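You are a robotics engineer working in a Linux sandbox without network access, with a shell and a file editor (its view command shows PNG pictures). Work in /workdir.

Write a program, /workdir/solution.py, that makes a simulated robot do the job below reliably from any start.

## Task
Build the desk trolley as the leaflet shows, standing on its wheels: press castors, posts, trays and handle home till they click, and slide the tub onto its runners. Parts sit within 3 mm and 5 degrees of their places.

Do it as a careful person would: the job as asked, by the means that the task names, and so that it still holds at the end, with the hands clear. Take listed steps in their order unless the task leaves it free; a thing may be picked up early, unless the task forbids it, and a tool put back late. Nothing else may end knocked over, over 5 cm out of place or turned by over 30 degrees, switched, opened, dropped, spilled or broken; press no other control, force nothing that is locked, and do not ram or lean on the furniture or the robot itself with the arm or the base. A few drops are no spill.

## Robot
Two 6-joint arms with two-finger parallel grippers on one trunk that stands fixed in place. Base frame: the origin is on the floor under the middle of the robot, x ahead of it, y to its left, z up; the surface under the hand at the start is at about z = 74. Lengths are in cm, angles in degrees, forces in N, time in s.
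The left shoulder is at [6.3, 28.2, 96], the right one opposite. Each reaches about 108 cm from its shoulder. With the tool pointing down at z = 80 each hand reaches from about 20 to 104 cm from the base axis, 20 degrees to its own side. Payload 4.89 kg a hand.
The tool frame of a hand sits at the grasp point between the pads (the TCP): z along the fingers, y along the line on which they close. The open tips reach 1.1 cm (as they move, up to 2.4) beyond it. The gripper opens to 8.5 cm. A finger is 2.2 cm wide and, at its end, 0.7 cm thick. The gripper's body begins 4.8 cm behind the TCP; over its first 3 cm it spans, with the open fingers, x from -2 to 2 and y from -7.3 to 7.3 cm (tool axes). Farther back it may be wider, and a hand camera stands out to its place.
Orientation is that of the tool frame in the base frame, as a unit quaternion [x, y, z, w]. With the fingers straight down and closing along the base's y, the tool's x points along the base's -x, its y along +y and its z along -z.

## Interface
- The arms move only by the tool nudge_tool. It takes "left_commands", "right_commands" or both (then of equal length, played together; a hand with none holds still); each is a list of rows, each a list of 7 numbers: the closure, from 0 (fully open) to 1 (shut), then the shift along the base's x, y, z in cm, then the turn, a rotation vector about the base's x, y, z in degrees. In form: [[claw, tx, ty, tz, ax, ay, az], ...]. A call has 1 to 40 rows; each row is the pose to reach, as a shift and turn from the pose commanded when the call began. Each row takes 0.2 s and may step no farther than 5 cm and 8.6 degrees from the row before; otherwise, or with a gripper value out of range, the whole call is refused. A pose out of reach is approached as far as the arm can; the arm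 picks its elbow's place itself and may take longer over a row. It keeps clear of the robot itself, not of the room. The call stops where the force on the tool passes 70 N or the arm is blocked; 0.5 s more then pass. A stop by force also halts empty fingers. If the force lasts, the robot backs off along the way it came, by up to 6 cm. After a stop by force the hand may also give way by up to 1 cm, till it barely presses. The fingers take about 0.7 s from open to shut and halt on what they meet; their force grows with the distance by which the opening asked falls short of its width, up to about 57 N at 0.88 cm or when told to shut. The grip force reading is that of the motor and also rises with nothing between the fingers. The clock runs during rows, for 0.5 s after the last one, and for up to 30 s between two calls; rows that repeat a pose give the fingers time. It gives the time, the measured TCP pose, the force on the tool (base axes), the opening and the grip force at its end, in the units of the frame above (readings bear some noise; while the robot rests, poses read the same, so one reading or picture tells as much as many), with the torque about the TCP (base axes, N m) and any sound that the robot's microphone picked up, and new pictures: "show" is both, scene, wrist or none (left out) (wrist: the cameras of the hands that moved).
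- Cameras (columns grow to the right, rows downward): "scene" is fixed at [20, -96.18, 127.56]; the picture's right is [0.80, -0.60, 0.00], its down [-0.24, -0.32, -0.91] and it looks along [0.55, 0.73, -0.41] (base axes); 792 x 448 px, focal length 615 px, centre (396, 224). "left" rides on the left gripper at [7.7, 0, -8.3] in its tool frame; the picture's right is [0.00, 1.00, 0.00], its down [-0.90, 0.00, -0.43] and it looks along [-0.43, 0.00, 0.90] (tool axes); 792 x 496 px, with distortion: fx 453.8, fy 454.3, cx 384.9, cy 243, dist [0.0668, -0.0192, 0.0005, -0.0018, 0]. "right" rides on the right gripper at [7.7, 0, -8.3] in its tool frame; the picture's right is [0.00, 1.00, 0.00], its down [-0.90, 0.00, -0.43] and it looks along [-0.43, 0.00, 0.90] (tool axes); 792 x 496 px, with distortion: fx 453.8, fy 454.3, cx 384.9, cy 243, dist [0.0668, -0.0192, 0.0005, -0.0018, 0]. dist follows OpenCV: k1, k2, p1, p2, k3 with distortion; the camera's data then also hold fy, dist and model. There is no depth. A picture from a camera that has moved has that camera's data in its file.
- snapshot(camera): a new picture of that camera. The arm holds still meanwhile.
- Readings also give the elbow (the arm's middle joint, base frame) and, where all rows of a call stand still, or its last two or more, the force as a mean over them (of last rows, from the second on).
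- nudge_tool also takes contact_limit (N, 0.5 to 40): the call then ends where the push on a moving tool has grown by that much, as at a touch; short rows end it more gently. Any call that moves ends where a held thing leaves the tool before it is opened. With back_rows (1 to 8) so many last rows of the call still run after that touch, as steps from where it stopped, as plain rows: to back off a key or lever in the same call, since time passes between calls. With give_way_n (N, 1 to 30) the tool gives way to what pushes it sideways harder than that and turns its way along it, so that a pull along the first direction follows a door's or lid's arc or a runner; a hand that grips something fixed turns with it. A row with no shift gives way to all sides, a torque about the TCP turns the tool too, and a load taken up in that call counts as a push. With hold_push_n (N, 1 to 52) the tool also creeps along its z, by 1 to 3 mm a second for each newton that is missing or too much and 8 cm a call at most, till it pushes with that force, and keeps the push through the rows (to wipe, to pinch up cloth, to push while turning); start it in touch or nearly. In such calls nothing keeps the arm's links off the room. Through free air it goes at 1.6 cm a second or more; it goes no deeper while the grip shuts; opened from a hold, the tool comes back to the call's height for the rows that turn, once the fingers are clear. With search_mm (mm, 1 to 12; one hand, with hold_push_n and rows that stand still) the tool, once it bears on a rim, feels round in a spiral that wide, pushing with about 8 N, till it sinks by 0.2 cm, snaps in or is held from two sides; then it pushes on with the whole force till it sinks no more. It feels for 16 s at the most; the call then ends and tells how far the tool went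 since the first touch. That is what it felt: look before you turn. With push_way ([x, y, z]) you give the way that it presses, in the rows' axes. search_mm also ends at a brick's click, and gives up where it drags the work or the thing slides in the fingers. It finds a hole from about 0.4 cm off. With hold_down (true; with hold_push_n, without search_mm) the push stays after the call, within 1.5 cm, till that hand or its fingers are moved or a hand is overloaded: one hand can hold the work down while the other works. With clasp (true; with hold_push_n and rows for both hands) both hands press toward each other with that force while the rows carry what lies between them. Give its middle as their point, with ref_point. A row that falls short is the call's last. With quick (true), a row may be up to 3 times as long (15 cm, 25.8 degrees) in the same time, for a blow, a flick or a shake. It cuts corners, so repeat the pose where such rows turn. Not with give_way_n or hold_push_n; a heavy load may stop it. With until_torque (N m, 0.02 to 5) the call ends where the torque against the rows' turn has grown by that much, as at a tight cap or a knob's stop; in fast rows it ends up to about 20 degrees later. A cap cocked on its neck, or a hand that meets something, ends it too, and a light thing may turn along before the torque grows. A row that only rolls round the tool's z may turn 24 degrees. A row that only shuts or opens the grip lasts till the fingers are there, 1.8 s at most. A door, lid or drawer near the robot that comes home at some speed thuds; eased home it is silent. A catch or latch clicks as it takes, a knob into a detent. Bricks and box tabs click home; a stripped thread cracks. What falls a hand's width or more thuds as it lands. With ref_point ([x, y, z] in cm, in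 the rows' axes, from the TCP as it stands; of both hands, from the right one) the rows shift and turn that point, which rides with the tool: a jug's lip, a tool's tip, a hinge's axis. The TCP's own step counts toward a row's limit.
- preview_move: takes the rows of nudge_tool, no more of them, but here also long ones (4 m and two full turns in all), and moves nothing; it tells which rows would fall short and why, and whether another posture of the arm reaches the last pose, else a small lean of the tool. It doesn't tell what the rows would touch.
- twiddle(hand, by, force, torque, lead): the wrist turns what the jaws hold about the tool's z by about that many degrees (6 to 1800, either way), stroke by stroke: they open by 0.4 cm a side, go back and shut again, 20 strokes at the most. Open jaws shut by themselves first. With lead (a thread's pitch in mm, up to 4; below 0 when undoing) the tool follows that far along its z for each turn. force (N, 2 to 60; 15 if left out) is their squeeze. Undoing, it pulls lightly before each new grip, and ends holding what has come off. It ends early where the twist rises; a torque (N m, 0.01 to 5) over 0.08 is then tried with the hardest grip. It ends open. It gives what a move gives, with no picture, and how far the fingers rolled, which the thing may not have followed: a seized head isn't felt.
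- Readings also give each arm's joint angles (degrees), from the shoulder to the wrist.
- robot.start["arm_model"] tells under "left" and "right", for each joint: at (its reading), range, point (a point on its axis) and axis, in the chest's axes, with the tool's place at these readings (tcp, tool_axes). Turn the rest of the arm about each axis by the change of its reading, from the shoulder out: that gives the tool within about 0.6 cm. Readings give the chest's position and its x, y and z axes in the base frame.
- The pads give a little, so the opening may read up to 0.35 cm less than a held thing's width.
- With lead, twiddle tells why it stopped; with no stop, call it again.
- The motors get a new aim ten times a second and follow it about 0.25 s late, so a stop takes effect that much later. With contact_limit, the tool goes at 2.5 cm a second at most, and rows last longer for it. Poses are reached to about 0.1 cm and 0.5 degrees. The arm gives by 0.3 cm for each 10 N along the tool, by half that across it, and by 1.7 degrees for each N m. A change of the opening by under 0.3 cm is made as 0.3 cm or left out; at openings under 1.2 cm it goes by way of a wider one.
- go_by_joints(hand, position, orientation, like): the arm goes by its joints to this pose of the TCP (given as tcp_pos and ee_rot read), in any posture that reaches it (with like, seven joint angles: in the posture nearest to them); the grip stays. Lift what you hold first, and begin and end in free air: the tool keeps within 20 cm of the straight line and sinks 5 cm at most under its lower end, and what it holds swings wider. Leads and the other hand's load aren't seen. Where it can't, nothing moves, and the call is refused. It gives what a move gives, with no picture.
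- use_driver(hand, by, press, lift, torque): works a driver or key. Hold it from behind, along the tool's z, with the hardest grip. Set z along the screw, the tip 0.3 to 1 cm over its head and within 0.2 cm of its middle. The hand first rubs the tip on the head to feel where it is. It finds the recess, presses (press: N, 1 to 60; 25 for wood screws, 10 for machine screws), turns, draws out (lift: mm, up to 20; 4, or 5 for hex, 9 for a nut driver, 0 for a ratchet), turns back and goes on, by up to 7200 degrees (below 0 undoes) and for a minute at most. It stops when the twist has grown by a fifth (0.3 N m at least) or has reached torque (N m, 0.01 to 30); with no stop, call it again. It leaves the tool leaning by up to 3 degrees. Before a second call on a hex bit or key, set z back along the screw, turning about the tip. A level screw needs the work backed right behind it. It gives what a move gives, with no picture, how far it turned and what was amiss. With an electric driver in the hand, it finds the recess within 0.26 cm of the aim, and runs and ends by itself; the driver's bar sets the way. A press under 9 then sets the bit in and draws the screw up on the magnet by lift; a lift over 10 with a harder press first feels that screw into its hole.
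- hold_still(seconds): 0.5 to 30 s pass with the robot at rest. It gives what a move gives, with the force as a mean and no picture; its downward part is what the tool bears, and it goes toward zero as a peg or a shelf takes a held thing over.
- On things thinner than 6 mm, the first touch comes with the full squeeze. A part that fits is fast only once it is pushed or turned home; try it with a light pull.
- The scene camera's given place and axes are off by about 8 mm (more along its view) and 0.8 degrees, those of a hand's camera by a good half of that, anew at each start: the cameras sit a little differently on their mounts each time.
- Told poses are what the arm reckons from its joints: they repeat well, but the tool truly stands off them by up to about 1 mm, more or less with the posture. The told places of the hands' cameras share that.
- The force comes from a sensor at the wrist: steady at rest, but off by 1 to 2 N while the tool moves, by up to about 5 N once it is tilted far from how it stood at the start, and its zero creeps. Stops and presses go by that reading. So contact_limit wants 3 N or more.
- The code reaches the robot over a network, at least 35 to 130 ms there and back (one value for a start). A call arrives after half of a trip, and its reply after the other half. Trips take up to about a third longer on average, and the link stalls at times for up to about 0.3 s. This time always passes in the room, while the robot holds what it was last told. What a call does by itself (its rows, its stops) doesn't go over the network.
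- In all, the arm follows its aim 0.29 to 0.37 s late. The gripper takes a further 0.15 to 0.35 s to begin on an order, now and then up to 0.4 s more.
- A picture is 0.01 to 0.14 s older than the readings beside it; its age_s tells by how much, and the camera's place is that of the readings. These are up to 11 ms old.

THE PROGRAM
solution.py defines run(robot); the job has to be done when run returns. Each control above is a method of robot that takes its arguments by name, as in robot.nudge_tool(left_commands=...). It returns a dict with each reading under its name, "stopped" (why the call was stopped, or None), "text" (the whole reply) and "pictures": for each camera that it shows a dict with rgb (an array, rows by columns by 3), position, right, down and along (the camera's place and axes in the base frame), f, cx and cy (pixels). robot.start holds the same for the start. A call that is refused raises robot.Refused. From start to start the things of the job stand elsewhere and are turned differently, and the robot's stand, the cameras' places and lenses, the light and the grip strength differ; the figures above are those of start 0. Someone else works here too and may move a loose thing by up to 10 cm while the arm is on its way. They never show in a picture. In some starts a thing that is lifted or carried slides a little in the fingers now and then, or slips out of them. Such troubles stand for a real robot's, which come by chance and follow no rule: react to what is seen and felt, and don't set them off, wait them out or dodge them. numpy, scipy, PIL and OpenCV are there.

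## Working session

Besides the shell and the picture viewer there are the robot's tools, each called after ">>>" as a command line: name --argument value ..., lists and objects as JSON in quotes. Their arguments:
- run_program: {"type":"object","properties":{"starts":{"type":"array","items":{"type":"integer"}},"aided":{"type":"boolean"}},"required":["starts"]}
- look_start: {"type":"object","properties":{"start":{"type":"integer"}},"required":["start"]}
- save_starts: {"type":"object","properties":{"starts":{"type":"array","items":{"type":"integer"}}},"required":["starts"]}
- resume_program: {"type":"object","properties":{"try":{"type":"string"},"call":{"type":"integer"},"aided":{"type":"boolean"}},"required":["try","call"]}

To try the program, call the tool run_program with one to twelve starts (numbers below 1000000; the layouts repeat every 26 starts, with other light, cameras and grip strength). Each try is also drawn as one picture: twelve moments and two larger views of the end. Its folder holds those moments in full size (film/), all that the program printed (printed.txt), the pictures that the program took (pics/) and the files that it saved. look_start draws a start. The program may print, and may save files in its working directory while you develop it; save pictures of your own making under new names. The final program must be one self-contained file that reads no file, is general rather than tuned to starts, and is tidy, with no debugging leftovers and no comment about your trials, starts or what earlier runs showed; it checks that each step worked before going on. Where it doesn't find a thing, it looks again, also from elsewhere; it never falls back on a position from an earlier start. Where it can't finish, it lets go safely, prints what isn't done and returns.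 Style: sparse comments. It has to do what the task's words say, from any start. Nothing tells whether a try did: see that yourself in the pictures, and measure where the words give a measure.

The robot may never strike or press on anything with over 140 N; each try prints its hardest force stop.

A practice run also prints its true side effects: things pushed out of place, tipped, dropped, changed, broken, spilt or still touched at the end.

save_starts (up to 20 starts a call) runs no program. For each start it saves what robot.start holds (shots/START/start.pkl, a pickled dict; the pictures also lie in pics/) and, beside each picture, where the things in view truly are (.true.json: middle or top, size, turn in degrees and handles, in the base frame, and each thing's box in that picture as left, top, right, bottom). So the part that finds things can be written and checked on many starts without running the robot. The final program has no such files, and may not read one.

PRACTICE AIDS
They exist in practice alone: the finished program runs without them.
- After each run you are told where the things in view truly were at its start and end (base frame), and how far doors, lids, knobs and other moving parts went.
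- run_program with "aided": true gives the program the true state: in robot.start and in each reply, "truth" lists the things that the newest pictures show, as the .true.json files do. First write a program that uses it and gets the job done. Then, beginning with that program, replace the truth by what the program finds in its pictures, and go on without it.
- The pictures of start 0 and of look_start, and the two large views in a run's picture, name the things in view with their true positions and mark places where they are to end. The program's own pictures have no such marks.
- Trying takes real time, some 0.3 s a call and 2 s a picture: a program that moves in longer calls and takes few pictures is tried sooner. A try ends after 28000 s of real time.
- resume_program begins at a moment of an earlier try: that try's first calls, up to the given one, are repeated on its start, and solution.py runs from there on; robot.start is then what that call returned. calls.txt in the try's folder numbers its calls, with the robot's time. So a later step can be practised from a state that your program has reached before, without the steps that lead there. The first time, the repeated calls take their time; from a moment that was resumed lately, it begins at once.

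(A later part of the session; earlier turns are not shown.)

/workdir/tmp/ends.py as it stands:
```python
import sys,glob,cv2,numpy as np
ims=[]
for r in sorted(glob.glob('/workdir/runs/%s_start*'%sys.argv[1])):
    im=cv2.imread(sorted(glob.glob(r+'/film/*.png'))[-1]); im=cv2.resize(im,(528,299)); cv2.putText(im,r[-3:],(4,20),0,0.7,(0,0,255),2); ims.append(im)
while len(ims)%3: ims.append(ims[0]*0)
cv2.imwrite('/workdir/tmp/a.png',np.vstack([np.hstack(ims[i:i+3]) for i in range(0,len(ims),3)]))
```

>>> run_program --starts '[442,443,444,445,446,447,448,449,450,451,452,453]'

```text
start 442: the program ran to its end; ended at 1622 s after 894 calls; force stops 0; side effects: none; picture: runs/098_start442/film.png
truly, at the start (base frame, cm): desk trolley base middle [81.5, -11.5, 75.3], turned -90.0 degrees; small hanging tub middle [68.2, -46.8, 75.8], turned -91.0 degrees; small castor middle [65.5, -22.8, 74.7], turned -5.0 degrees; small castor middle [68.9, -17.8, 74.7], turned -5.0 degrees; small castor middle [84.4, -33.4, 74.7], turned 143.0 degrees; small castor middle [63.6, -16.3, 74.7], turned -46.0 degrees; short post middle [64.3, 33.3, 79.5], turned -92.0 degrees; short post middle [64.1, 28.3, 79.5], turned -92.0 degrees; short post middle [63.9, 23.3, 79.5], turned -92.0 degrees; short post middle [63.7, 18.3, 79.5], turned -92.0 degrees; desk trolley shelf middle [92.6, 27.0, 75.3], turned -26.0 degrees; desk trolley top middle [93.9, -50.8, 75.8], turned 162.0 degrees; small push handle middle [74.6, 7.1, 78.3], turned -94.0 degrees; short post middle [69.7, 33.1, 79.5], turned -92.0 degrees; short post middle [69.5, 28.1, 79.5], turned -92.0 degrees; short post middle [69.3, 23.1, 79.5], turned -92.0 degrees
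truly, at the end (base frame, cm): desk trolley base middle [79.4, -11.5, 80.4], turned 88.0 degrees; small hanging tub middle [79.4, -11.6, 97.0], turned -93.0 degrees; small castor middle [73.4, -20.4, 78.2], turned -144.0 degrees; small castor middle [74.1, -2.1, 78.2], turned 128.0 degrees; short post middle [74.1, -2.1, 95.5], turned 87.0 degrees; short post middle [73.4, -20.5, 95.5], turned 132.0 degrees; short post middle [74.1, -2.1, 85.4], turned 13.0 degrees; short post middle [73.4, -20.4, 85.4], turned 86.0 degrees; desk trolley shelf middle [79.4, -11.5, 90.5], turned -92.0 degrees; desk trolley top middle [79.4, -11.5, 100.1], turned -92.0 degrees; small push handle middle [79.0, -21.9, 104.4], turned -92.0 degrees; short post middle [84.8, -20.9, 95.5], turned 145.0 degrees; short post middle [84.8, -20.9, 85.3], turned 144.0 degrees; castor block middle [69.5, -32.0, 74.8], turned -90.0 degrees; post block middle [66.7, 25.7, 74.9], turned -92.0 degrees
The trolley is built.

start 443: the program ran to its end; ended at 1516 s after 876 calls; force stops 0; side effects: none; picture: runs/098_start443/film.png
truly, at the start (base frame, cm): desk trolley base middle [86.5, -11.5, 75.3], turned -90.0 degrees; small hanging tub middle [78.9, -60.9, 75.8], turned 1.0 degrees; small castor middle [74.2, -17.1, 74.7], turned -139.0 degrees; small castor middle [84.2, -47.3, 74.7], turned 51.0 degrees; small castor middle [70.7, -10.1, 74.7], turned 41.0 degrees; short post middle [72.2, 31.8, 79.5], turned -80.0 degrees; short post middle [73.0, 26.9, 79.5], turned -80.0 degrees; short post middle [73.9, 22.0, 79.5], turned -80.0 degrees; short post middle [74.7, 17.0, 79.5], turned -80.0 degrees; desk trolley shelf middle [95.5, 31.6, 75.3], turned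 -105.0 degrees; desk trolley top middle [97.8, -44.2, 75.8], turned -81.0 degrees; small push handle middle [99.2, -0.3, 75.7], turned 176.0 degrees; short post middle [77.5, 32.7, 79.5], turned -80.0 degrees; short post middle [78.3, 27.8, 79.5], turned -80.0 degrees; short post middle [79.2, 22.9, 79.5], turned -80.0 degrees; short post middle [80.0, 18.0, 79.5], turned -80.0 degrees
truly, at the end (base frame, cm): desk trolley base middle [83.7, -11.9, 80.4], turned 90.0 degrees; small hanging tub middle [83.7, -11.9, 97.0], turned 90.0 degrees; small castor middle [78.0, -2.8, 78.2], turned 135.0 degrees; short post middle [77.9, -2.8, 95.5], turned -65.0 degrees; short post middle [78.0, -2.8, 85.4], turned 147.0 degrees; short post middle [78.0, -21.2, 85.4], turned 68.0 degrees; desk trolley shelf middle [83.7, -11.9, 90.5], turned -90.0 degrees; desk trolley top middle [83.7, -12.0, 100.1], turned -90.0 degrees; small push handle middle [83.7, -22.4, 104.4], turned -90.0 degrees; short post middle [89.3, -2.7, 95.5], turned 24.0 degrees; short post middle [78.0, -21.2, 95.5], turned 82.0 degrees; short post middle [89.4, -2.7, 85.4], turned -94.0 degrees; castor block middle [74.5, -32.0, 74.8], turned -90.0 degrees
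truly, parts that move: small castor wheel turns from 0 (shut) to 360 (open) degrees: -0.4 at the start, -0.5 to 89 on the way, 18.4 at the end; small castor hood turns from 0 (shut) to 360 (open) degrees: 0 at the start, -119 to 123.5 on the way, 109.9 at the end
The trolley is built.

start 444: the program ran to its end; ended at 1448 s after 852 calls; force stops 0; side effects: none; picture: runs/098_start444/film.png
truly, at the start (base frame, cm): desk trolley base middle [86.5, -21.5, 75.3], turned -90.0 degrees; small hanging tub middle [74.0, -60.9, 75.8], turned 111.0 degrees; small castor middle [85.5, -45.8, 74.7], turned 86.0 degrees; small castor middle [72.9, -15.9, 74.7], turned -122.0 degrees; small castor middle [68.6, -31.6, 74.7], turned 49.0 degrees; short post middle [70.9, 20.6, 79.5], turned -95.0 degrees; short post middle [70.4, 15.7, 79.5], turned -95.0 degrees; short post middle [70.0, 10.7, 79.5], turned -95.0 degrees; short post middle [69.5, 5.7, 79.5], turned -95.0 degrees; desk trolley shelf middle [93.0, 21.5, 75.3], turned -101.0 degrees; desk trolley top middle [95.2, -52.9, 75.8], turned 90.0 degrees; small push handle middle [79.9, -4.2, 76.0], turned 110.0 degrees; short post middle [76.2, 20.2, 79.5], turned -95.0 degrees; short post middle [75.8, 15.2, 79.5], turned -95.0 degrees; short post middle [75.4, 10.2, 79.5], turned -95.0 degrees; short post middle [74.9, 5.2, 79.5], turned -95.0 degrees
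truly, at the end (base frame, cm): desk trolley base middle [85.3, -22.0, 80.4], turned 93.0 degrees; small hanging tub middle [85.2, -22.1, 97.0], turned 93.0 degrees; small castor middle [80.1, -31.5, 78.2], turned -121.0 degrees; small castor middle [79.2, -13.1, 78.2], turned 135.0 degrees; short post middle [79.2, -13.1, 95.5], turned -31.0 degrees; short post middle [80.1, -31.5, 95.5], turned -138.0 degrees; short post middle [79.2, -13.1, 85.4], turned -78.0 degrees; short post middle [80.1, -31.5, 85.4], turned 28.0 degrees; desk trolley shelf middle [85.3, -22.0, 90.5], turned -87.0 degrees; desk trolley top middle [85.3, -22.0, 100.1], turned 93.0 degrees; small push handle middle [84.8, -11.6, 104.4], turned 93.0 degrees; short post middle [90.6, -12.5, 95.5], turned -124.0 degrees; short post middle [91.4, -30.9, 95.5], turned 177.0 degrees; short post middle [90.6, -12.5, 85.4], turned 74.0 degrees; short post middle [91.5, -30.9, 85.4], turned -77.0 degrees; castor block middle [74.5, -42.0, 74.8], turned -90.0 degrees
truly, parts that move: small castor hood turns from 0 (shut) to 360 (open) degrees: -98 at the start, -206.8 to 192 on the way, -206.8 at the end
The trolley is built.

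start 445: the program ran to its end; ended at 1634 s after 934 calls; force stops 0; side effects: none; picture: runs/098_start445/film.png
truly, at the start (base frame, cm): desk trolley base middle [81.5, -6.5, 75.3], turned -90.0 degrees; small hanging tub middle [69.8, -50.0, 75.8], turned 84.0 degrees; small castor middle [63.5, -6.1, 74.7], turned 136.0 degrees; small castor middle [69.2, -17.7, 74.7], turned -13.0 degrees; small castor middle [94.4, -25.0, 74.7], turned -105.0 degrees; short post middle [66.6, 38.8, 79.5], turned -96.0 degrees; short post middle [66.1, 33.8, 79.5], turned -96.0 degrees; short post middle [65.5, 28.9, 79.5], turned -96.0 degrees; short post middle [64.9, 23.9, 79.5], turned -96.0 degrees; desk trolley shelf middle [91.0, 33.7, 75.3], turned -139.0 degrees; desk trolley top middle [92.1, -41.1, 75.8], turned -17.0 degrees; small push handle middle [95.2, 1.0, 75.7], turned 163.0 degrees; short post middle [72.0, 38.2, 79.5], turned -96.0 degrees; short post middle [71.4, 33.2, 79.5], turned -96.0 degrees; short post middle [70.9, 28.3, 79.5], turned -96.0 degrees; short post middle [70.3, 23.3, 79.5], turned -96.0 degrees
truly, at the end (base frame, cm): desk trolley base middle [79.2, -6.5, 80.4], turned 92.0 degrees; small hanging tub middle [79.1, -6.6, 97.0], turned 91.0 degrees; small castor middle [73.2, 2.5, 78.2], turned 132.0 degrees; small castor middle [73.8, -15.9, 78.2], turned -140.0 degrees; short post middle [73.2, 2.5, 95.5], turned -48.0 degrees; short post middle [73.2, 2.5, 85.4], turned 55.0 degrees; short post middle [73.8, -15.9, 85.4], turned -124.0 degrees; desk trolley shelf middle [79.2, -6.5, 90.5], turned 92.0 degrees; desk trolley top middle [79.2, -6.5, 100.1], turned -88.0 degrees; small push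 handle middle [79.6, -16.9, 104.4], turned -88.0 degrees; short post middle [73.8, -15.9, 95.5], turned -111.0 degrees; short post middle [84.6, 2.9, 85.4], turned 145.0 degrees; short post middle [85.2, -15.5, 85.4], turned 25.0 degrees; post block middle [68.5, 31.0, 74.9], turned -96.0 degrees; castor block middle [69.5, -27.0, 74.8], turned -90.0 degrees
truly, parts that move: small castor wheel turns from 0 (shut) to 360 (open) degrees: -0.2 at the start, -0.2 to 21.5 on the way, 21.5 at the end; small castor hood turns from 0 (shut) to 360 (open) degrees: 98.5 at the start, -135.8 to 102.6 on the way, -6.7 at the end
the fingers missed the tub
The trolley is built.

start 446: the program ran to its end; ended at 1470 s after 810 calls; force stops 0; side effects: none; picture: runs/098_start446/film.png
truly, at the start (base frame, cm): desk trolley base middle [76.5, -1.5, 75.3], turned -90.0 degrees; small hanging tub middle [69.4, -39.2, 75.8], turned 93.0 degrees; small castor middle [58.8, 4.9, 74.7], turned -106.0 degrees; small castor middle [76.0, -18.6, 74.7], turned 54.0 degrees; small castor middle [91.6, -7.5, 74.7], turned 40.0 degrees; small castor middle [58.3, -4.7, 74.7], turned 152.0 degrees; short post middle [59.6, 39.0, 79.5], turned -87.0 degrees; short post middle [59.8, 34.0, 79.5], turned -87.0 degrees; short post middle [60.1, 29.0, 79.5], turned -87.0 degrees; short post middle [60.3, 24.0, 79.5], turned -87.0 degrees; desk trolley shelf middle [84.4, 31.8, 75.3], turned 38.0 degrees; desk trolley top middle [86.9, -33.7, 75.8], turned -92.0 degrees; small push handle middle [66.5, 13.5, 78.3], turned -90.0 degrees; short post middle [65.0, 39.2, 79.5], turned -87.0 degrees; short post middle [65.2, 34.2, 79.5], turned -87.0 degrees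; short post middle [65.5, 29.2, 79.5], turned -87.0 degrees
truly, at the end (base frame, cm): desk trolley base middle [74.6, -1.8, 80.4], turned 91.0 degrees; small hanging tub middle [74.6, -1.7, 97.0], turned -89.0 degrees; small castor middle [80.5, -10.9, 78.2], turned -40.0 degrees; small castor middle [69.1, -11.2, 78.2], turned -129.0 degrees; short post middle [68.7, 7.2, 95.5], turned -29.0 degrees; short post middle [69.1, -11.2, 95.5], turned 34.0 degrees; short post middle [68.7, 7.2, 85.4], turned 141.0 degrees; short post middle [69.1, -11.2, 85.4], turned 77.0 degrees; desk trolley shelf middle [74.6, -1.8, 90.5], turned -89.0 degrees; desk trolley top middle [74.6, -1.8, 100.1], turned -89.0 degrees; short post middle [80.1, 7.5, 85.4], turned 94.0 degrees; short post middle [80.5, -10.9, 85.4], turned -73.0 degrees; post block middle [62.7, 31.6, 74.9], turned -87.0 degrees; castor block middle [64.5, -22.0, 74.8], turned -90.0 degrees
The trolley is built.

start 447: the program ran to its end; ended at 1562 s after 881 calls; force stops 0; side effects: none; picture: runs/098_start447/film.png
truly, at the start (base frame, cm): 
truly, at the end (base frame, cm): desk trolley base middle [79.2, -6.3, 80.4], turned 93.0 degrees; small hanging tub middle [79.1, -6.2, 97.0], turned -86.0 degrees; small castor middle [73.0, 2.5, 78.2], turned 136.0 degrees; small castor middle [74.1, -15.8, 78.2], turned -128.0 degrees; short post middle [73.0, 2.5, 95.5], turned -55.0 degrees; short post middle [85.5, -15.1, 95.5], turned -159.0 degrees; short post middle [73.0, 2.5, 85.4], turned -157.0 degrees; short post middle [74.1, -15.8, 85.4], turned -128.0 degrees; desk trolley shelf middle [79.2, -6.3, 90.5], turned 93.0 degrees; desk trolley top middle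 [79.2, -6.3, 100.1], turned -87.0 degrees; small push handle middle [79.8, -16.7, 104.4], turned -87.0 degrees; short post middle [84.4, 3.2, 95.5], turned 38.0 degrees; short post middle [74.1, -15.8, 95.5], turned 5.0 degrees; short post middle [84.4, 3.2, 85.4], turned -8.0 degrees; short post middle [85.5, -15.1, 85.4], turned 156.0 degrees; post block middle [69.9, 28.4, 74.9], turned -87.0 degrees
The trolley is built.

start 448: the program ran to its end; ended at 1662 s after 954 calls; force stops 0; side effects: none; picture: runs/098_start448/film.png
truly, at the start (base frame, cm): desk trolley base middle [86.5, -6.5, 75.3], turned -90.0 degrees; small hanging tub middle [80.6, -48.2, 75.8], turned -99.0 degrees; small castor middle [88.3, -32.4, 74.7], turned 53.0 degrees; small castor middle [101.0, -0.4, 74.7], turned -178.0 degrees; small castor middle [67.8, 2.0, 74.7], turned -177.0 degrees; small castor middle [70.3, -39.5, 74.7], turned -81.0 degrees; short post middle [71.2, 33.1, 79.5], turned -85.0 degrees; short post middle [71.6, 28.1, 79.5], turned -85.0 degrees; short post middle [72.0, 23.1, 79.5], turned -85.0 degrees; short post middle [72.4, 18.1, 79.5], turned -85.0 degrees; desk trolley shelf middle [96.4, 29.3, 75.3], turned -27.0 degrees; desk trolley top middle [101.1, -42.4, 75.8], turned -68.0 degrees; small push handle middle [67.0, -8.3, 75.7], turned 176.0 degrees; short post middle [76.6, 33.5, 79.5], turned -85.0 degrees; short post middle [77.0, 28.5, 79.5], turned -85.0 degrees; short post middle [77.4, 23.6, 79.5], turned -85.0 degrees
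truly, at the end (base frame, cm): desk trolley base middle [83.9, -7.2, 80.4], turned 91.0 degrees; small hanging tub middle [83.8, -7.3, 97.0], turned 91.0 degrees; small castor middle [78.3, -16.5, 78.2], turned -137.0 degrees; small castor middle [78.0, 1.9, 78.2], turned 141.0 degrees; short post middle [78.0, 1.9, 95.5], turned 14.0 degrees; short post middle [89.7, -16.3, 95.5], turned -173.0 degrees; short post middle [78.0, 1.9, 85.4], turned 65.0 degrees; short post middle [78.3, -16.5, 85.4], turned 50.0 degrees; desk trolley shelf middle [83.9, -7.2, 90.5], turned -89.0 degrees; desk trolley top middle [83.9, -7.2, 100.1], turned -89.0 degrees; small push handle middle [84.0, -17.6, 104.4], turned -89.0 degrees; short post middle [89.4, 2.1, 95.5], turned 27.0 degrees; short post middle [78.3, -16.5, 95.5], turned -101.0 degrees; short post middle [89.4, 2.1, 85.4], turned 69.0 degrees; short post middle [89.7, -16.3, 85.4], turned 165.0 degrees
truly, parts that move: small castor wheel turns from 0 (shut) to 360 (open) degrees: -1 at the start, -1 to -1 on the way, -1 at the end; small castor hood turns from 0 (shut) to 360 (open) degrees: 100.3 at the start, -121.9 to 100.5 on the way, -1.4 at the end
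the post slipped out of the fingers
The trolley is built.

start 449: the program ran to its end; ended at 1824 s after 1020 calls; force stops 0; side effects: none; picture: runs/098_start449/film.png
truly, at the start (base frame, cm): desk trolley base middle [81.5, -6.5, 75.3], turned -90.0 degrees; small hanging tub middle [70.2, -48.2, 75.8], turned 65.0 degrees; small castor middle [66.2, -1.3, 74.7], turned -55.0 degrees; small castor middle [68.6, 4.2, 74.6], turned 99.0 degrees; small castor middle [78.3, -23.9, 74.7], turned 96.0 degrees; small castor middle [92.6, -6.7, 75.3], turned -164.0 degrees; short post middle [63.7, 35.4, 79.5], turned -85.0 degrees; short post middle [64.2, 30.5, 79.5], turned -85.0 degrees; short post middle [64.6, 25.5, 79.5], turned -85.0 degrees; short post middle [65.1, 20.5, 79.5], turned -85.0 degrees; desk trolley shelf middle [99.2, 21.8, 75.3], turned -5.0 degrees; desk trolley top middle [89.0, -39.6, 75.8], turned -86.0 degrees; small push handle middle [82.2, 14.8, 75.9], turned -168.0 degrees; short post middle [69.1, 35.9, 79.5], turned -85.0 degrees; short post middle [69.6, 30.9, 79.5], turned -85.0 degrees; short post middle [70.0, 26.0, 79.5], turned -85.0 degrees
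truly, at the end (base frame, cm): desk trolley base middle [79.2, -7.0, 80.4], turned 91.0 degrees; small hanging tub middle [79.2, -7.0, 97.0], turned -89.0 degrees; small castor middle [73.4, 2.0, 78.2], turned 137.0 degrees; small castor middle [73.7, -16.3, 78.2], turned -104.0 degrees; short post middle [73.3, 2.0, 95.5], turned 15.0 degrees; short post middle [73.4, 2.0, 85.4], turned 157.0 degrees; short post middle [73.7, -16.3, 85.4], turned 127.0 degrees; desk trolley shelf middle [79.2, -7.0, 90.5], turned 91.0 degrees; desk trolley top middle [79.2, -7.0, 100.1], turned -89.0 degrees; small push handle middle [79.5, -17.4, 104.4], turned -89.0 degrees; short post middle [84.7, 2.3, 85.4], turned 36.0 degrees; post block middle [67.1, 28.2, 74.9], turned -85.0 degrees; castor block middle [69.5, -27.0, 74.8], turned -90.0 degrees
truly, parts that move: small castor wheel turns from 0 (shut) to 360 (open) degrees: -1 at the start, -6.2 to 7.3 on the way, 7.3 at the end; small castor hood turns from 0 (shut) to 360 (open) degrees: 2.9 at the start, -123.5 to 68.3 on the way, 1.4 at the end
the post slipped out of the fingers
the fingers didn't get to the handle
The trolley is built.

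start 450: the program ran to its end; ended at 1445 s after 801 calls; force stops 0; side effects: none; picture: runs/098_start450/film.png
truly, at the start (base frame, cm): desk trolley base middle [86.5, -21.5, 75.3], turned -90.0 degrees; small hanging tub middle [77.9, -65.5, 75.8], turned 176.0 degrees; small castor middle [89.5, -37.1, 74.7], turned -84.0 degrees; small castor middle [67.9, -28.6, 74.7], turned -6.0 degrees; small castor middle [83.2, -34.7, 74.7], turned 160.0 degrees; small castor middle [76.2, -55.3, 74.7], turned -146.0 degrees; short post middle [70.1, 17.5, 79.5], turned -92.0 degrees; short post middle [69.9, 12.5, 79.5], turned -92.0 degrees; short post middle [69.8, 7.5, 79.5], turned -92.0 degrees; short post middle [69.6, 2.5, 79.5], turned -92.0 degrees; desk trolley shelf middle [97.9, 17.9, 75.3], turned 7.0 degrees; desk trolley top middle [101.6, -54.4, 75.8], turned -14.0 degrees; small push handle middle [78.1, -6.0, 78.3], turned -89.0 degrees; short post middle [75.5, 17.3, 79.5], turned -92.0 degrees; short post middle [75.3, 12.3, 79.5], turned -92.0 degrees; short post middle [75.1, 7.3, 79.5], turned -92.0 degrees
truly, at the end (base frame, cm): desk trolley base middle [84.2, -21.1, 80.4], turned 91.0 degrees; small hanging tub middle [84.1, -21.1, 97.0], turned -89.0 degrees; small castor middle [78.3, -12.0, 78.2], turned 136.0 degrees; small castor middle [78.7, -30.4, 78.2], turned -141.0 degrees; short post middle [78.4, -12.0, 95.5], turned -16.0 degrees; short post middle [78.7, -30.4, 95.5], turned -123.0 degrees; short post middle [78.3, -12.0, 85.4], turned 28.0 degrees; short post middle [78.7, -30.4, 85.4], turned -77.0 degrees; desk trolley shelf middle [84.2, -21.1, 90.5], turned -89.0 degrees; desk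 trolley top middle [84.2, -21.1, 100.1], turned -89.0 degrees; small push handle middle [84.4, -31.5, 104.4], turned -89.0 degrees; short post middle [90.1, -30.2, 95.5], turned 71.0 degrees; short post middle [90.1, -30.2, 85.4], turned -17.0 degrees; castor block middle [74.5, -42.0, 74.8], turned -90.0 degrees
truly, parts that move: small castor wheel turns from 0 (shut) to 360 (open) degrees: -0.4 at the start, -1 to 117.9 on the way, 18.6 at the end; small castor hood turns from 0 (shut) to 360 (open) degrees: 93.5 at the start, -165 to 101.7 on the way, 67.3 at the end; small castor hood turns from 0 (shut) to 360 (open) degrees: 101.7 at the start, 101.7 to 101.7 on the way, 101.7 at the end; small castor hood turns from 0 (shut) to 360 (open) degrees: -113.8 at the start, -113.8 to -113.8 on the way, -113.8 at the end; small castor hood turns from 0 (shut) to 360 (open) degrees: -11.9 at the start, -11.9 to -11.9 on the way, -11.9 at the end; small castor hood turns from 0 (shut) to 360 (open) degrees: 13.1 at the start, 13.1 to 13.1 on the way, 13.1 at the end; small castor hood turns from 0 (shut) to 360 (open) degrees: 14.7 at the start, 14.7 to 14.7 on the way, 14.7 at the end; small castor hood turns from 0 (shut) to 360 (open) degrees: 93.7 at the start, 93.7 to 93.7 on the way, 93.7 at the end
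The trolley is built.

start 451: the program ran to its end; ended at 1884 s after 1082 calls; force stops 0; side effects: none; picture: runs/098_start451/film.png
truly, at the start (base frame, cm): desk trolley base middle [76.5, -6.5, 75.3], turned -90.0 degrees; small hanging tub middle [65.5, -45.9, 75.8], turned -122.0 degrees; small castor middle [86.1, -22.2, 75.3], turned -124.0 degrees; small castor middle [65.1, -8.3, 74.7], turned 83.0 degrees; short post middle [60.0, 34.6, 79.5], turned -83.0 degrees; short post middle [60.7, 29.7, 79.5], turned -83.0 degrees; short post middle [61.3, 24.7, 79.5], turned -83.0 degrees; short post middle [62.0, 19.8, 79.5], turned -83.0 degrees; desk trolley shelf middle [82.9, 29.5, 75.3], turned 108.0 degrees; desk trolley top middle [85.5, -36.8, 75.8], turned -106.0 degrees; small push handle middle [61.8, 6.2, 76.0], turned 18.0 degrees; short post middle [65.4, 35.3, 79.5], turned -83.0 degrees; short post middle [66.0, 30.4, 79.5], turned -83.0 degrees; short post middle [66.7, 25.4, 79.5], turned -83.0 degrees; short post middle [67.3, 20.4, 79.5], turned -83.0 degrees; small castor wheel middle [61.5, -24.8, 77.9], turned to -0.0 degrees (shut 0.0, open 360.0)
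truly, at the end (base frame, cm): desk trolley base middle [74.6, -6.8, 80.4], turned 90.0 degrees; small hanging tub middle [74.6, -6.7, 97.0], turned -90.0 degrees; small castor middle [68.9, -16.0, 78.2], turned -177.0 degrees; small castor middle [68.9, 2.4, 78.2], turned 129.0 degrees; short post middle [68.9, 2.4, 95.5], turned 88.0 degrees; short post middle [68.9, -16.0, 95.5], turned 5.0 degrees; short post middle [68.9, 2.4, 85.4], turned 84.0 degrees; short post middle [68.9, -16.0, 85.4], turned -158.0 degrees; desk trolley shelf middle [74.6, -6.8, 90.5], turned 90.0 degrees; desk trolley top middle [74.6, -6.8, 100.1], turned -90.0 degrees; small push handle middle [74.6, -17.2, 104.4], turned -90.0 degrees; short post middle [80.3, 2.4, 95.5], turned -169.0 degrees; short post middle [80.3, 2.4, 85.4], turned 20.0 degrees; post block middle [63.7, 27.5, 74.9], turned -83.0 degrees; castor block middle [64.5, -27.0, 74.8], turned -90.0 degrees
truly, parts that move: small castor wheel turns from 0 (shut) to 360 (open) degrees: -0 at the start, -149.5 to 83.9 on the way, 17.3 at the end; small castor hood turns from 0 (shut) to 360 (open) degrees: -0.2 at the start, -159.4 to 63.8 on the way, -24.6 at the end; small castor hood turns from 0 (shut) to 360 (open) degrees: -10.5 at the start, -10.5 to -10.5 on the way, -10.5 at the end; small castor hood turns from 0 (shut) to 360 (open) degrees: -91.2 at the start, -91.2 to -91.2 on the way, -91.2 at the end; small castor hood turns from 0 (shut) to 360 (open) degrees: -91.3 at the start, -91.3 to -91.3 on the way, -91.3 at the end; small castor hood turns from 0 (shut) to 360 (open) degrees: -11.4 at the start, -11.4 to -11.4 on the way, -11.4 at the end; small castor hood turns from 0 (shut) to 360 (open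) degrees: 60.5 at the start, 60.4 to 60.5 on the way, 60.4 at the end; small castor hood turns from 0 (shut) to 360 (open) degrees: -110.4 at the start, -110.8 to -110.4 on the way, -110.8 at the end
the castor doesn't go into its place
The trolley is built.

start 452: the program ran to its end; ended at 1681 s after 966 calls; force stops 0; side effects: none; picture: runs/098_start452/film.png
truly, at the start (base frame, cm): desk trolley base middle [86.5, -6.5, 75.3], turned -90.0 degrees; small hanging tub middle [81.7, -48.5, 75.8], turned -90.0 degrees; small castor middle [87.4, -25.9, 74.7], turned -66.0 degrees; small castor middle [69.5, -3.3, 74.7], turned -34.0 degrees; short post middle [71.1, 39.0, 79.5], turned -98.0 degrees; short post middle [70.3, 34.0, 79.5], turned -98.0 degrees; short post middle [69.6, 29.1, 79.5], turned -98.0 degrees; short post middle [68.9, 24.1, 79.5], turned -98.0 degrees; desk trolley shelf middle [101.3, 36.0, 75.3], turned -42.0 degrees; desk trolley top middle [107.9, -40.6, 75.8], turned -175.0 degrees; small push handle middle [87.7, 10.2, 78.3], turned -106.0 degrees; short post middle [76.4, 38.2, 79.5], turned -98.0 degrees; short post middle [75.7, 33.2, 79.5], turned -98.0 degrees; short post middle [75.0, 28.3, 79.5], turned -98.0 degrees; short post middle [74.3, 23.4, 79.5], turned -98.0 degrees; castor block middle [74.5, -27.0, 74.8], turned -90.0 degrees
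truly, at the end (base frame, cm): desk trolley base middle [83.3, -7.0, 80.4], turned 91.0 degrees; small hanging tub middle [83.2, -6.9, 97.0], turned 91.0 degrees; small castor middle [77.4, 2.1, 78.2], turned 135.0 degrees; small castor middle [77.7, -16.3, 78.2], turned 152.0 degrees; short post middle [77.4, 2.1, 95.5], turned -54.0 degrees; short post middle [77.4, 2.1, 85.4], turned -144.0 degrees; short post middle [77.7, -16.3, 85.4], turned -53.0 degrees; desk trolley shelf middle [83.3, -7.0, 90.5], turned -89.0 degrees; desk trolley top middle [83.3, -7.0, 100.1], turned -89.0 degrees; small push handle middle [83.4, -17.5, 104.4], turned -89.0 degrees; short post middle [77.7, -16.3, 95.5], turned -39.0 degrees; post block middle [72.7, 31.2, 74.9], turned -98.0 degrees; castor block middle [74.5, -27.0, 74.8], turned -90.0 degrees
truly, parts that move: small castor wheel turns from 0 (shut) to 360 (open) degrees: -1 at the start, -16.6 to 78.3 on the way, 39.9 at the end; small castor hood turns from 0 (shut) to 360 (open) degrees: 0 at the start, -104 to 36.4 on the way, 21.6 at the end; small castor hood turns from 0 (shut) to 360 (open) degrees: 30.7 at the start, 30.7 to 30.7 on the way, 30.7 at the end; small castor hood turns from 0 (shut) to 360 (open) degrees: 14.8 at the start, 12.8 to 14.8 on the way, 12.9 at the end; small castor hood turns from 0 (shut) to 360 (open) degrees: 28.5 at the start, 28.5 to 28.5 on the way, 28.5 at the end; small castor hood turns from 0 (shut) to 360 (open) degrees: 28.6 at the start, 28.6 to 28.6 on the way, 28.6 at the end; small castor hood turns from 0 (shut) to 360 (open) degrees: 13 at the start, 13 to 13 on the way, 13 at the end; small castor hood turns from 0 (shut) to 360 (open) degrees: 28.6 at the start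, 28.6 to 28.6 on the way, 28.6 at the end
the top is not where it was
The trolley is built.

start 453: the program ran to its end; ended at 1507 s after 861 calls; force stops 0; side effects: none; picture: runs/098_start453/film.png
truly, at the start (base frame, cm): desk trolley base middle [86.5, -6.5, 75.3], turned -90.0 degrees; small hanging tub middle [81.3, -46.9, 75.8], turned -81.0 degrees; small castor middle [73.0, -16.8, 74.7], turned 162.0 degrees; small castor middle [75.6, -6.2, 74.7], turned -92.0 degrees; small castor middle [76.4, -2.2, 74.7], turned -150.0 degrees; short post middle [73.6, 38.6, 79.5], turned -89.0 degrees; short post middle [73.8, 33.6, 79.5], turned -89.0 degrees; short post middle [73.9, 28.6, 79.5], turned -89.0 degrees; short post middle [74.0, 23.6, 79.5], turned -89.0 degrees; desk trolley shelf middle [97.1, 28.4, 75.3], turned -102.0 degrees; desk trolley top middle [105.2, -42.0, 75.8], turned -150.0 degrees; small push handle middle [67.7, 5.1, 75.4], turned -130.0 degrees; short post middle [79.0, 38.7, 79.5], turned -89.0 degrees; short post middle [79.2, 33.7, 79.5], turned -89.0 degrees; short post middle [79.3, 28.7, 79.5], turned -89.0 degrees; short post middle [79.4, 23.7, 79.5], turned -89.0 degrees
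truly, at the end (base frame, cm): desk trolley base middle [83.8, -6.4, 80.4], turned 92.0 degrees; small hanging tub middle [83.8, -6.5, 97.0], turned 92.0 degrees; small castor middle [77.8, 2.6, 78.2], turned 143.0 degrees; short post middle [77.8, 2.6, 95.5], turned -144.0 degrees; short post middle [89.7, -15.5, 95.5], turned 163.0 degrees; short post middle [77.8, 2.6, 85.4], turned -176.0 degrees; short post middle [89.7, -15.5, 85.4], turned 122.0 degrees; desk trolley shelf middle [83.8, -6.4, 90.5], turned -88.0 degrees; desk trolley top middle [83.8, -6.4, 100.1], turned -88.0 degrees; small push handle middle [84.0, -16.8, 104.4], turned -88.0 degrees; short post middle [89.2, 2.9, 95.5], turned 31.0 degrees; short post middle [78.3, -15.8, 95.5], turned 50.0 degrees; short post middle [89.2, 2.9, 85.4], turned 154.0 degrees; short post middle [78.3, -15.8, 85.4], turned 47.0 degrees; post block middle [76.5, 31.1, 74.9], turned -89.0 degrees; castor block middle [74.5, -27.0, 74.8], turned -90.0 degrees
truly, parts that move: small castor hood turns from 0 (shut) to 360 (open) degrees: 0 at the start, -101.2 to 105.1 on the way, 12.5 at the end; small castor wheel turns from 0 (shut) to 360 (open) degrees: -1 at the start, -6.4 to 86.5 on the way, 2.5 at the end; small castor hood turns from 0 (shut) to 360 (open) degrees: 20.6 at the start, 20.6 to 20.6 on the way, 20.6 at the end; small castor hood turns from 0 (shut) to 360 (open) degrees: 99.3 at the start, 99.3 to 99.3 on the way, 99.3 at the end; small castor hood turns from 0 (shut) to 360 (open) degrees: 22 at the start, 13.4 to 22 on the way, 13.6 at the end; small castor hood turns from 0 (shut) to 360 (open) degrees: 102.1 at the start, 102.1 to 102.1 on the way, 102.1 at the end; small castor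 hood turns from 0 (shut) to 360 (open) degrees: -98.5 at the start, -98.5 to -96.5 on the way, -96.6 at the end; small castor hood turns from 0 (shut) to 360 (open) degrees: 104.5 at the start, 104.5 to 104.5 on the way, 104.5 at the end
The trolley is built.
```

```bash
cd /workdir; for d in runs/098_*; do echo $d snaps $(grep -c 'heard.*snap' $d/log.txt) thud $(grep -c thud $d/log.txt); grep -E '!!|held th|travel|SHORT|TEXT|thud' $d/log.txt | cut -c1-170; done; python3 tmp/ends.py 098; cp -r src tmp/src_098
```

```text
runs/098_start442 snaps 15 thud 0
runs/098_start443 snaps 15 thud 0
runs/098_start444 snaps 15 thud 0
runs/098_start445 snaps 15 thud 0
[779 p129 84s] !! close the fingers missed the tub pics [128] scores [0.78]
runs/098_start446 snaps 15 thud 0
runs/098_start447 snaps 15 thud 0
[822 p138 88s]    SHORT left (77.09 3.65 108.78 y-178.5 t170.1) -> (64.95 4.51 105.99 y97.1 t136.4) at (65.07 4.54 105.96 y99.0 t136.0) other (57.52 -7.39 100.25 y-87.6 t
runs/098_start448 snaps 15 thud 1
[593 p99 69s]    STOP row 7 (left hand): the held thi [76.66, 33.63, 102.36] [2.0, 0.8, 0.7]
[593 p99 69s]    heard: thud
[593 p99 69s]    travel left (76.63 33.58 87.07 y135.1 t160.2) -> (89.43 1.79 102.50 y120.0 t160.0) [-1.73  3.  ] other (78.76 -23.90 107.78 y-85.9 t148.3)
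[593 p99 69s] !! insert the post slipped out of the fingers pics [98] scores [0.8]
runs/098_start449 snaps 15 thud 0
[191 p48 55s]    STOP row 2 (right hand): the held th [77.97, -6.8, 79.95] [-0.3, 0.3, -0.6]
[307 p63 62s]    STOP row 7 (right hand): the held th [81.53, -8.83, 92.32] [-0.5, 1.5, 0.1]
[307 p63 62s]    travel right (70.63 20.85 87.22 y-60.5 t160.0) -> (84.17 -15.94 92.35 y75.4 t160.1) [2.63 3.  ] other (45.98 45.97 103.98 y170.0 t170.1)
[307 p63 62s] !! insert the post slipped out of the fingers pics [62] scores [0.78]
[805 p147 113s] !! approach the fingers didn't get to the handle pics [146] scores [0.8]
runs/098_start450 snaps 15 thud 0
[77 p30 31s]    SHORT left (45.92 46.00 104.01 y170.1 t169.9) -> (84.27 -8.71 91.67 y109.8 t125.4) at (84.25 -8.75 91.98 y109.6 t125.4) other (92.35 -30.94 84.77 y135.1 t
runs/098_start451 snaps 15 thud 0
[174 p44 50s] !! insert the castor doesn't go into its place pics [42, 43] scores [0.6, 0.73]
runs/098_start452 snaps 15 thud 0
[723 p120 81s] !! approach the top is not where it was pics [119] scores [0.04]
runs/098_start453 snaps 15 thud 0
```

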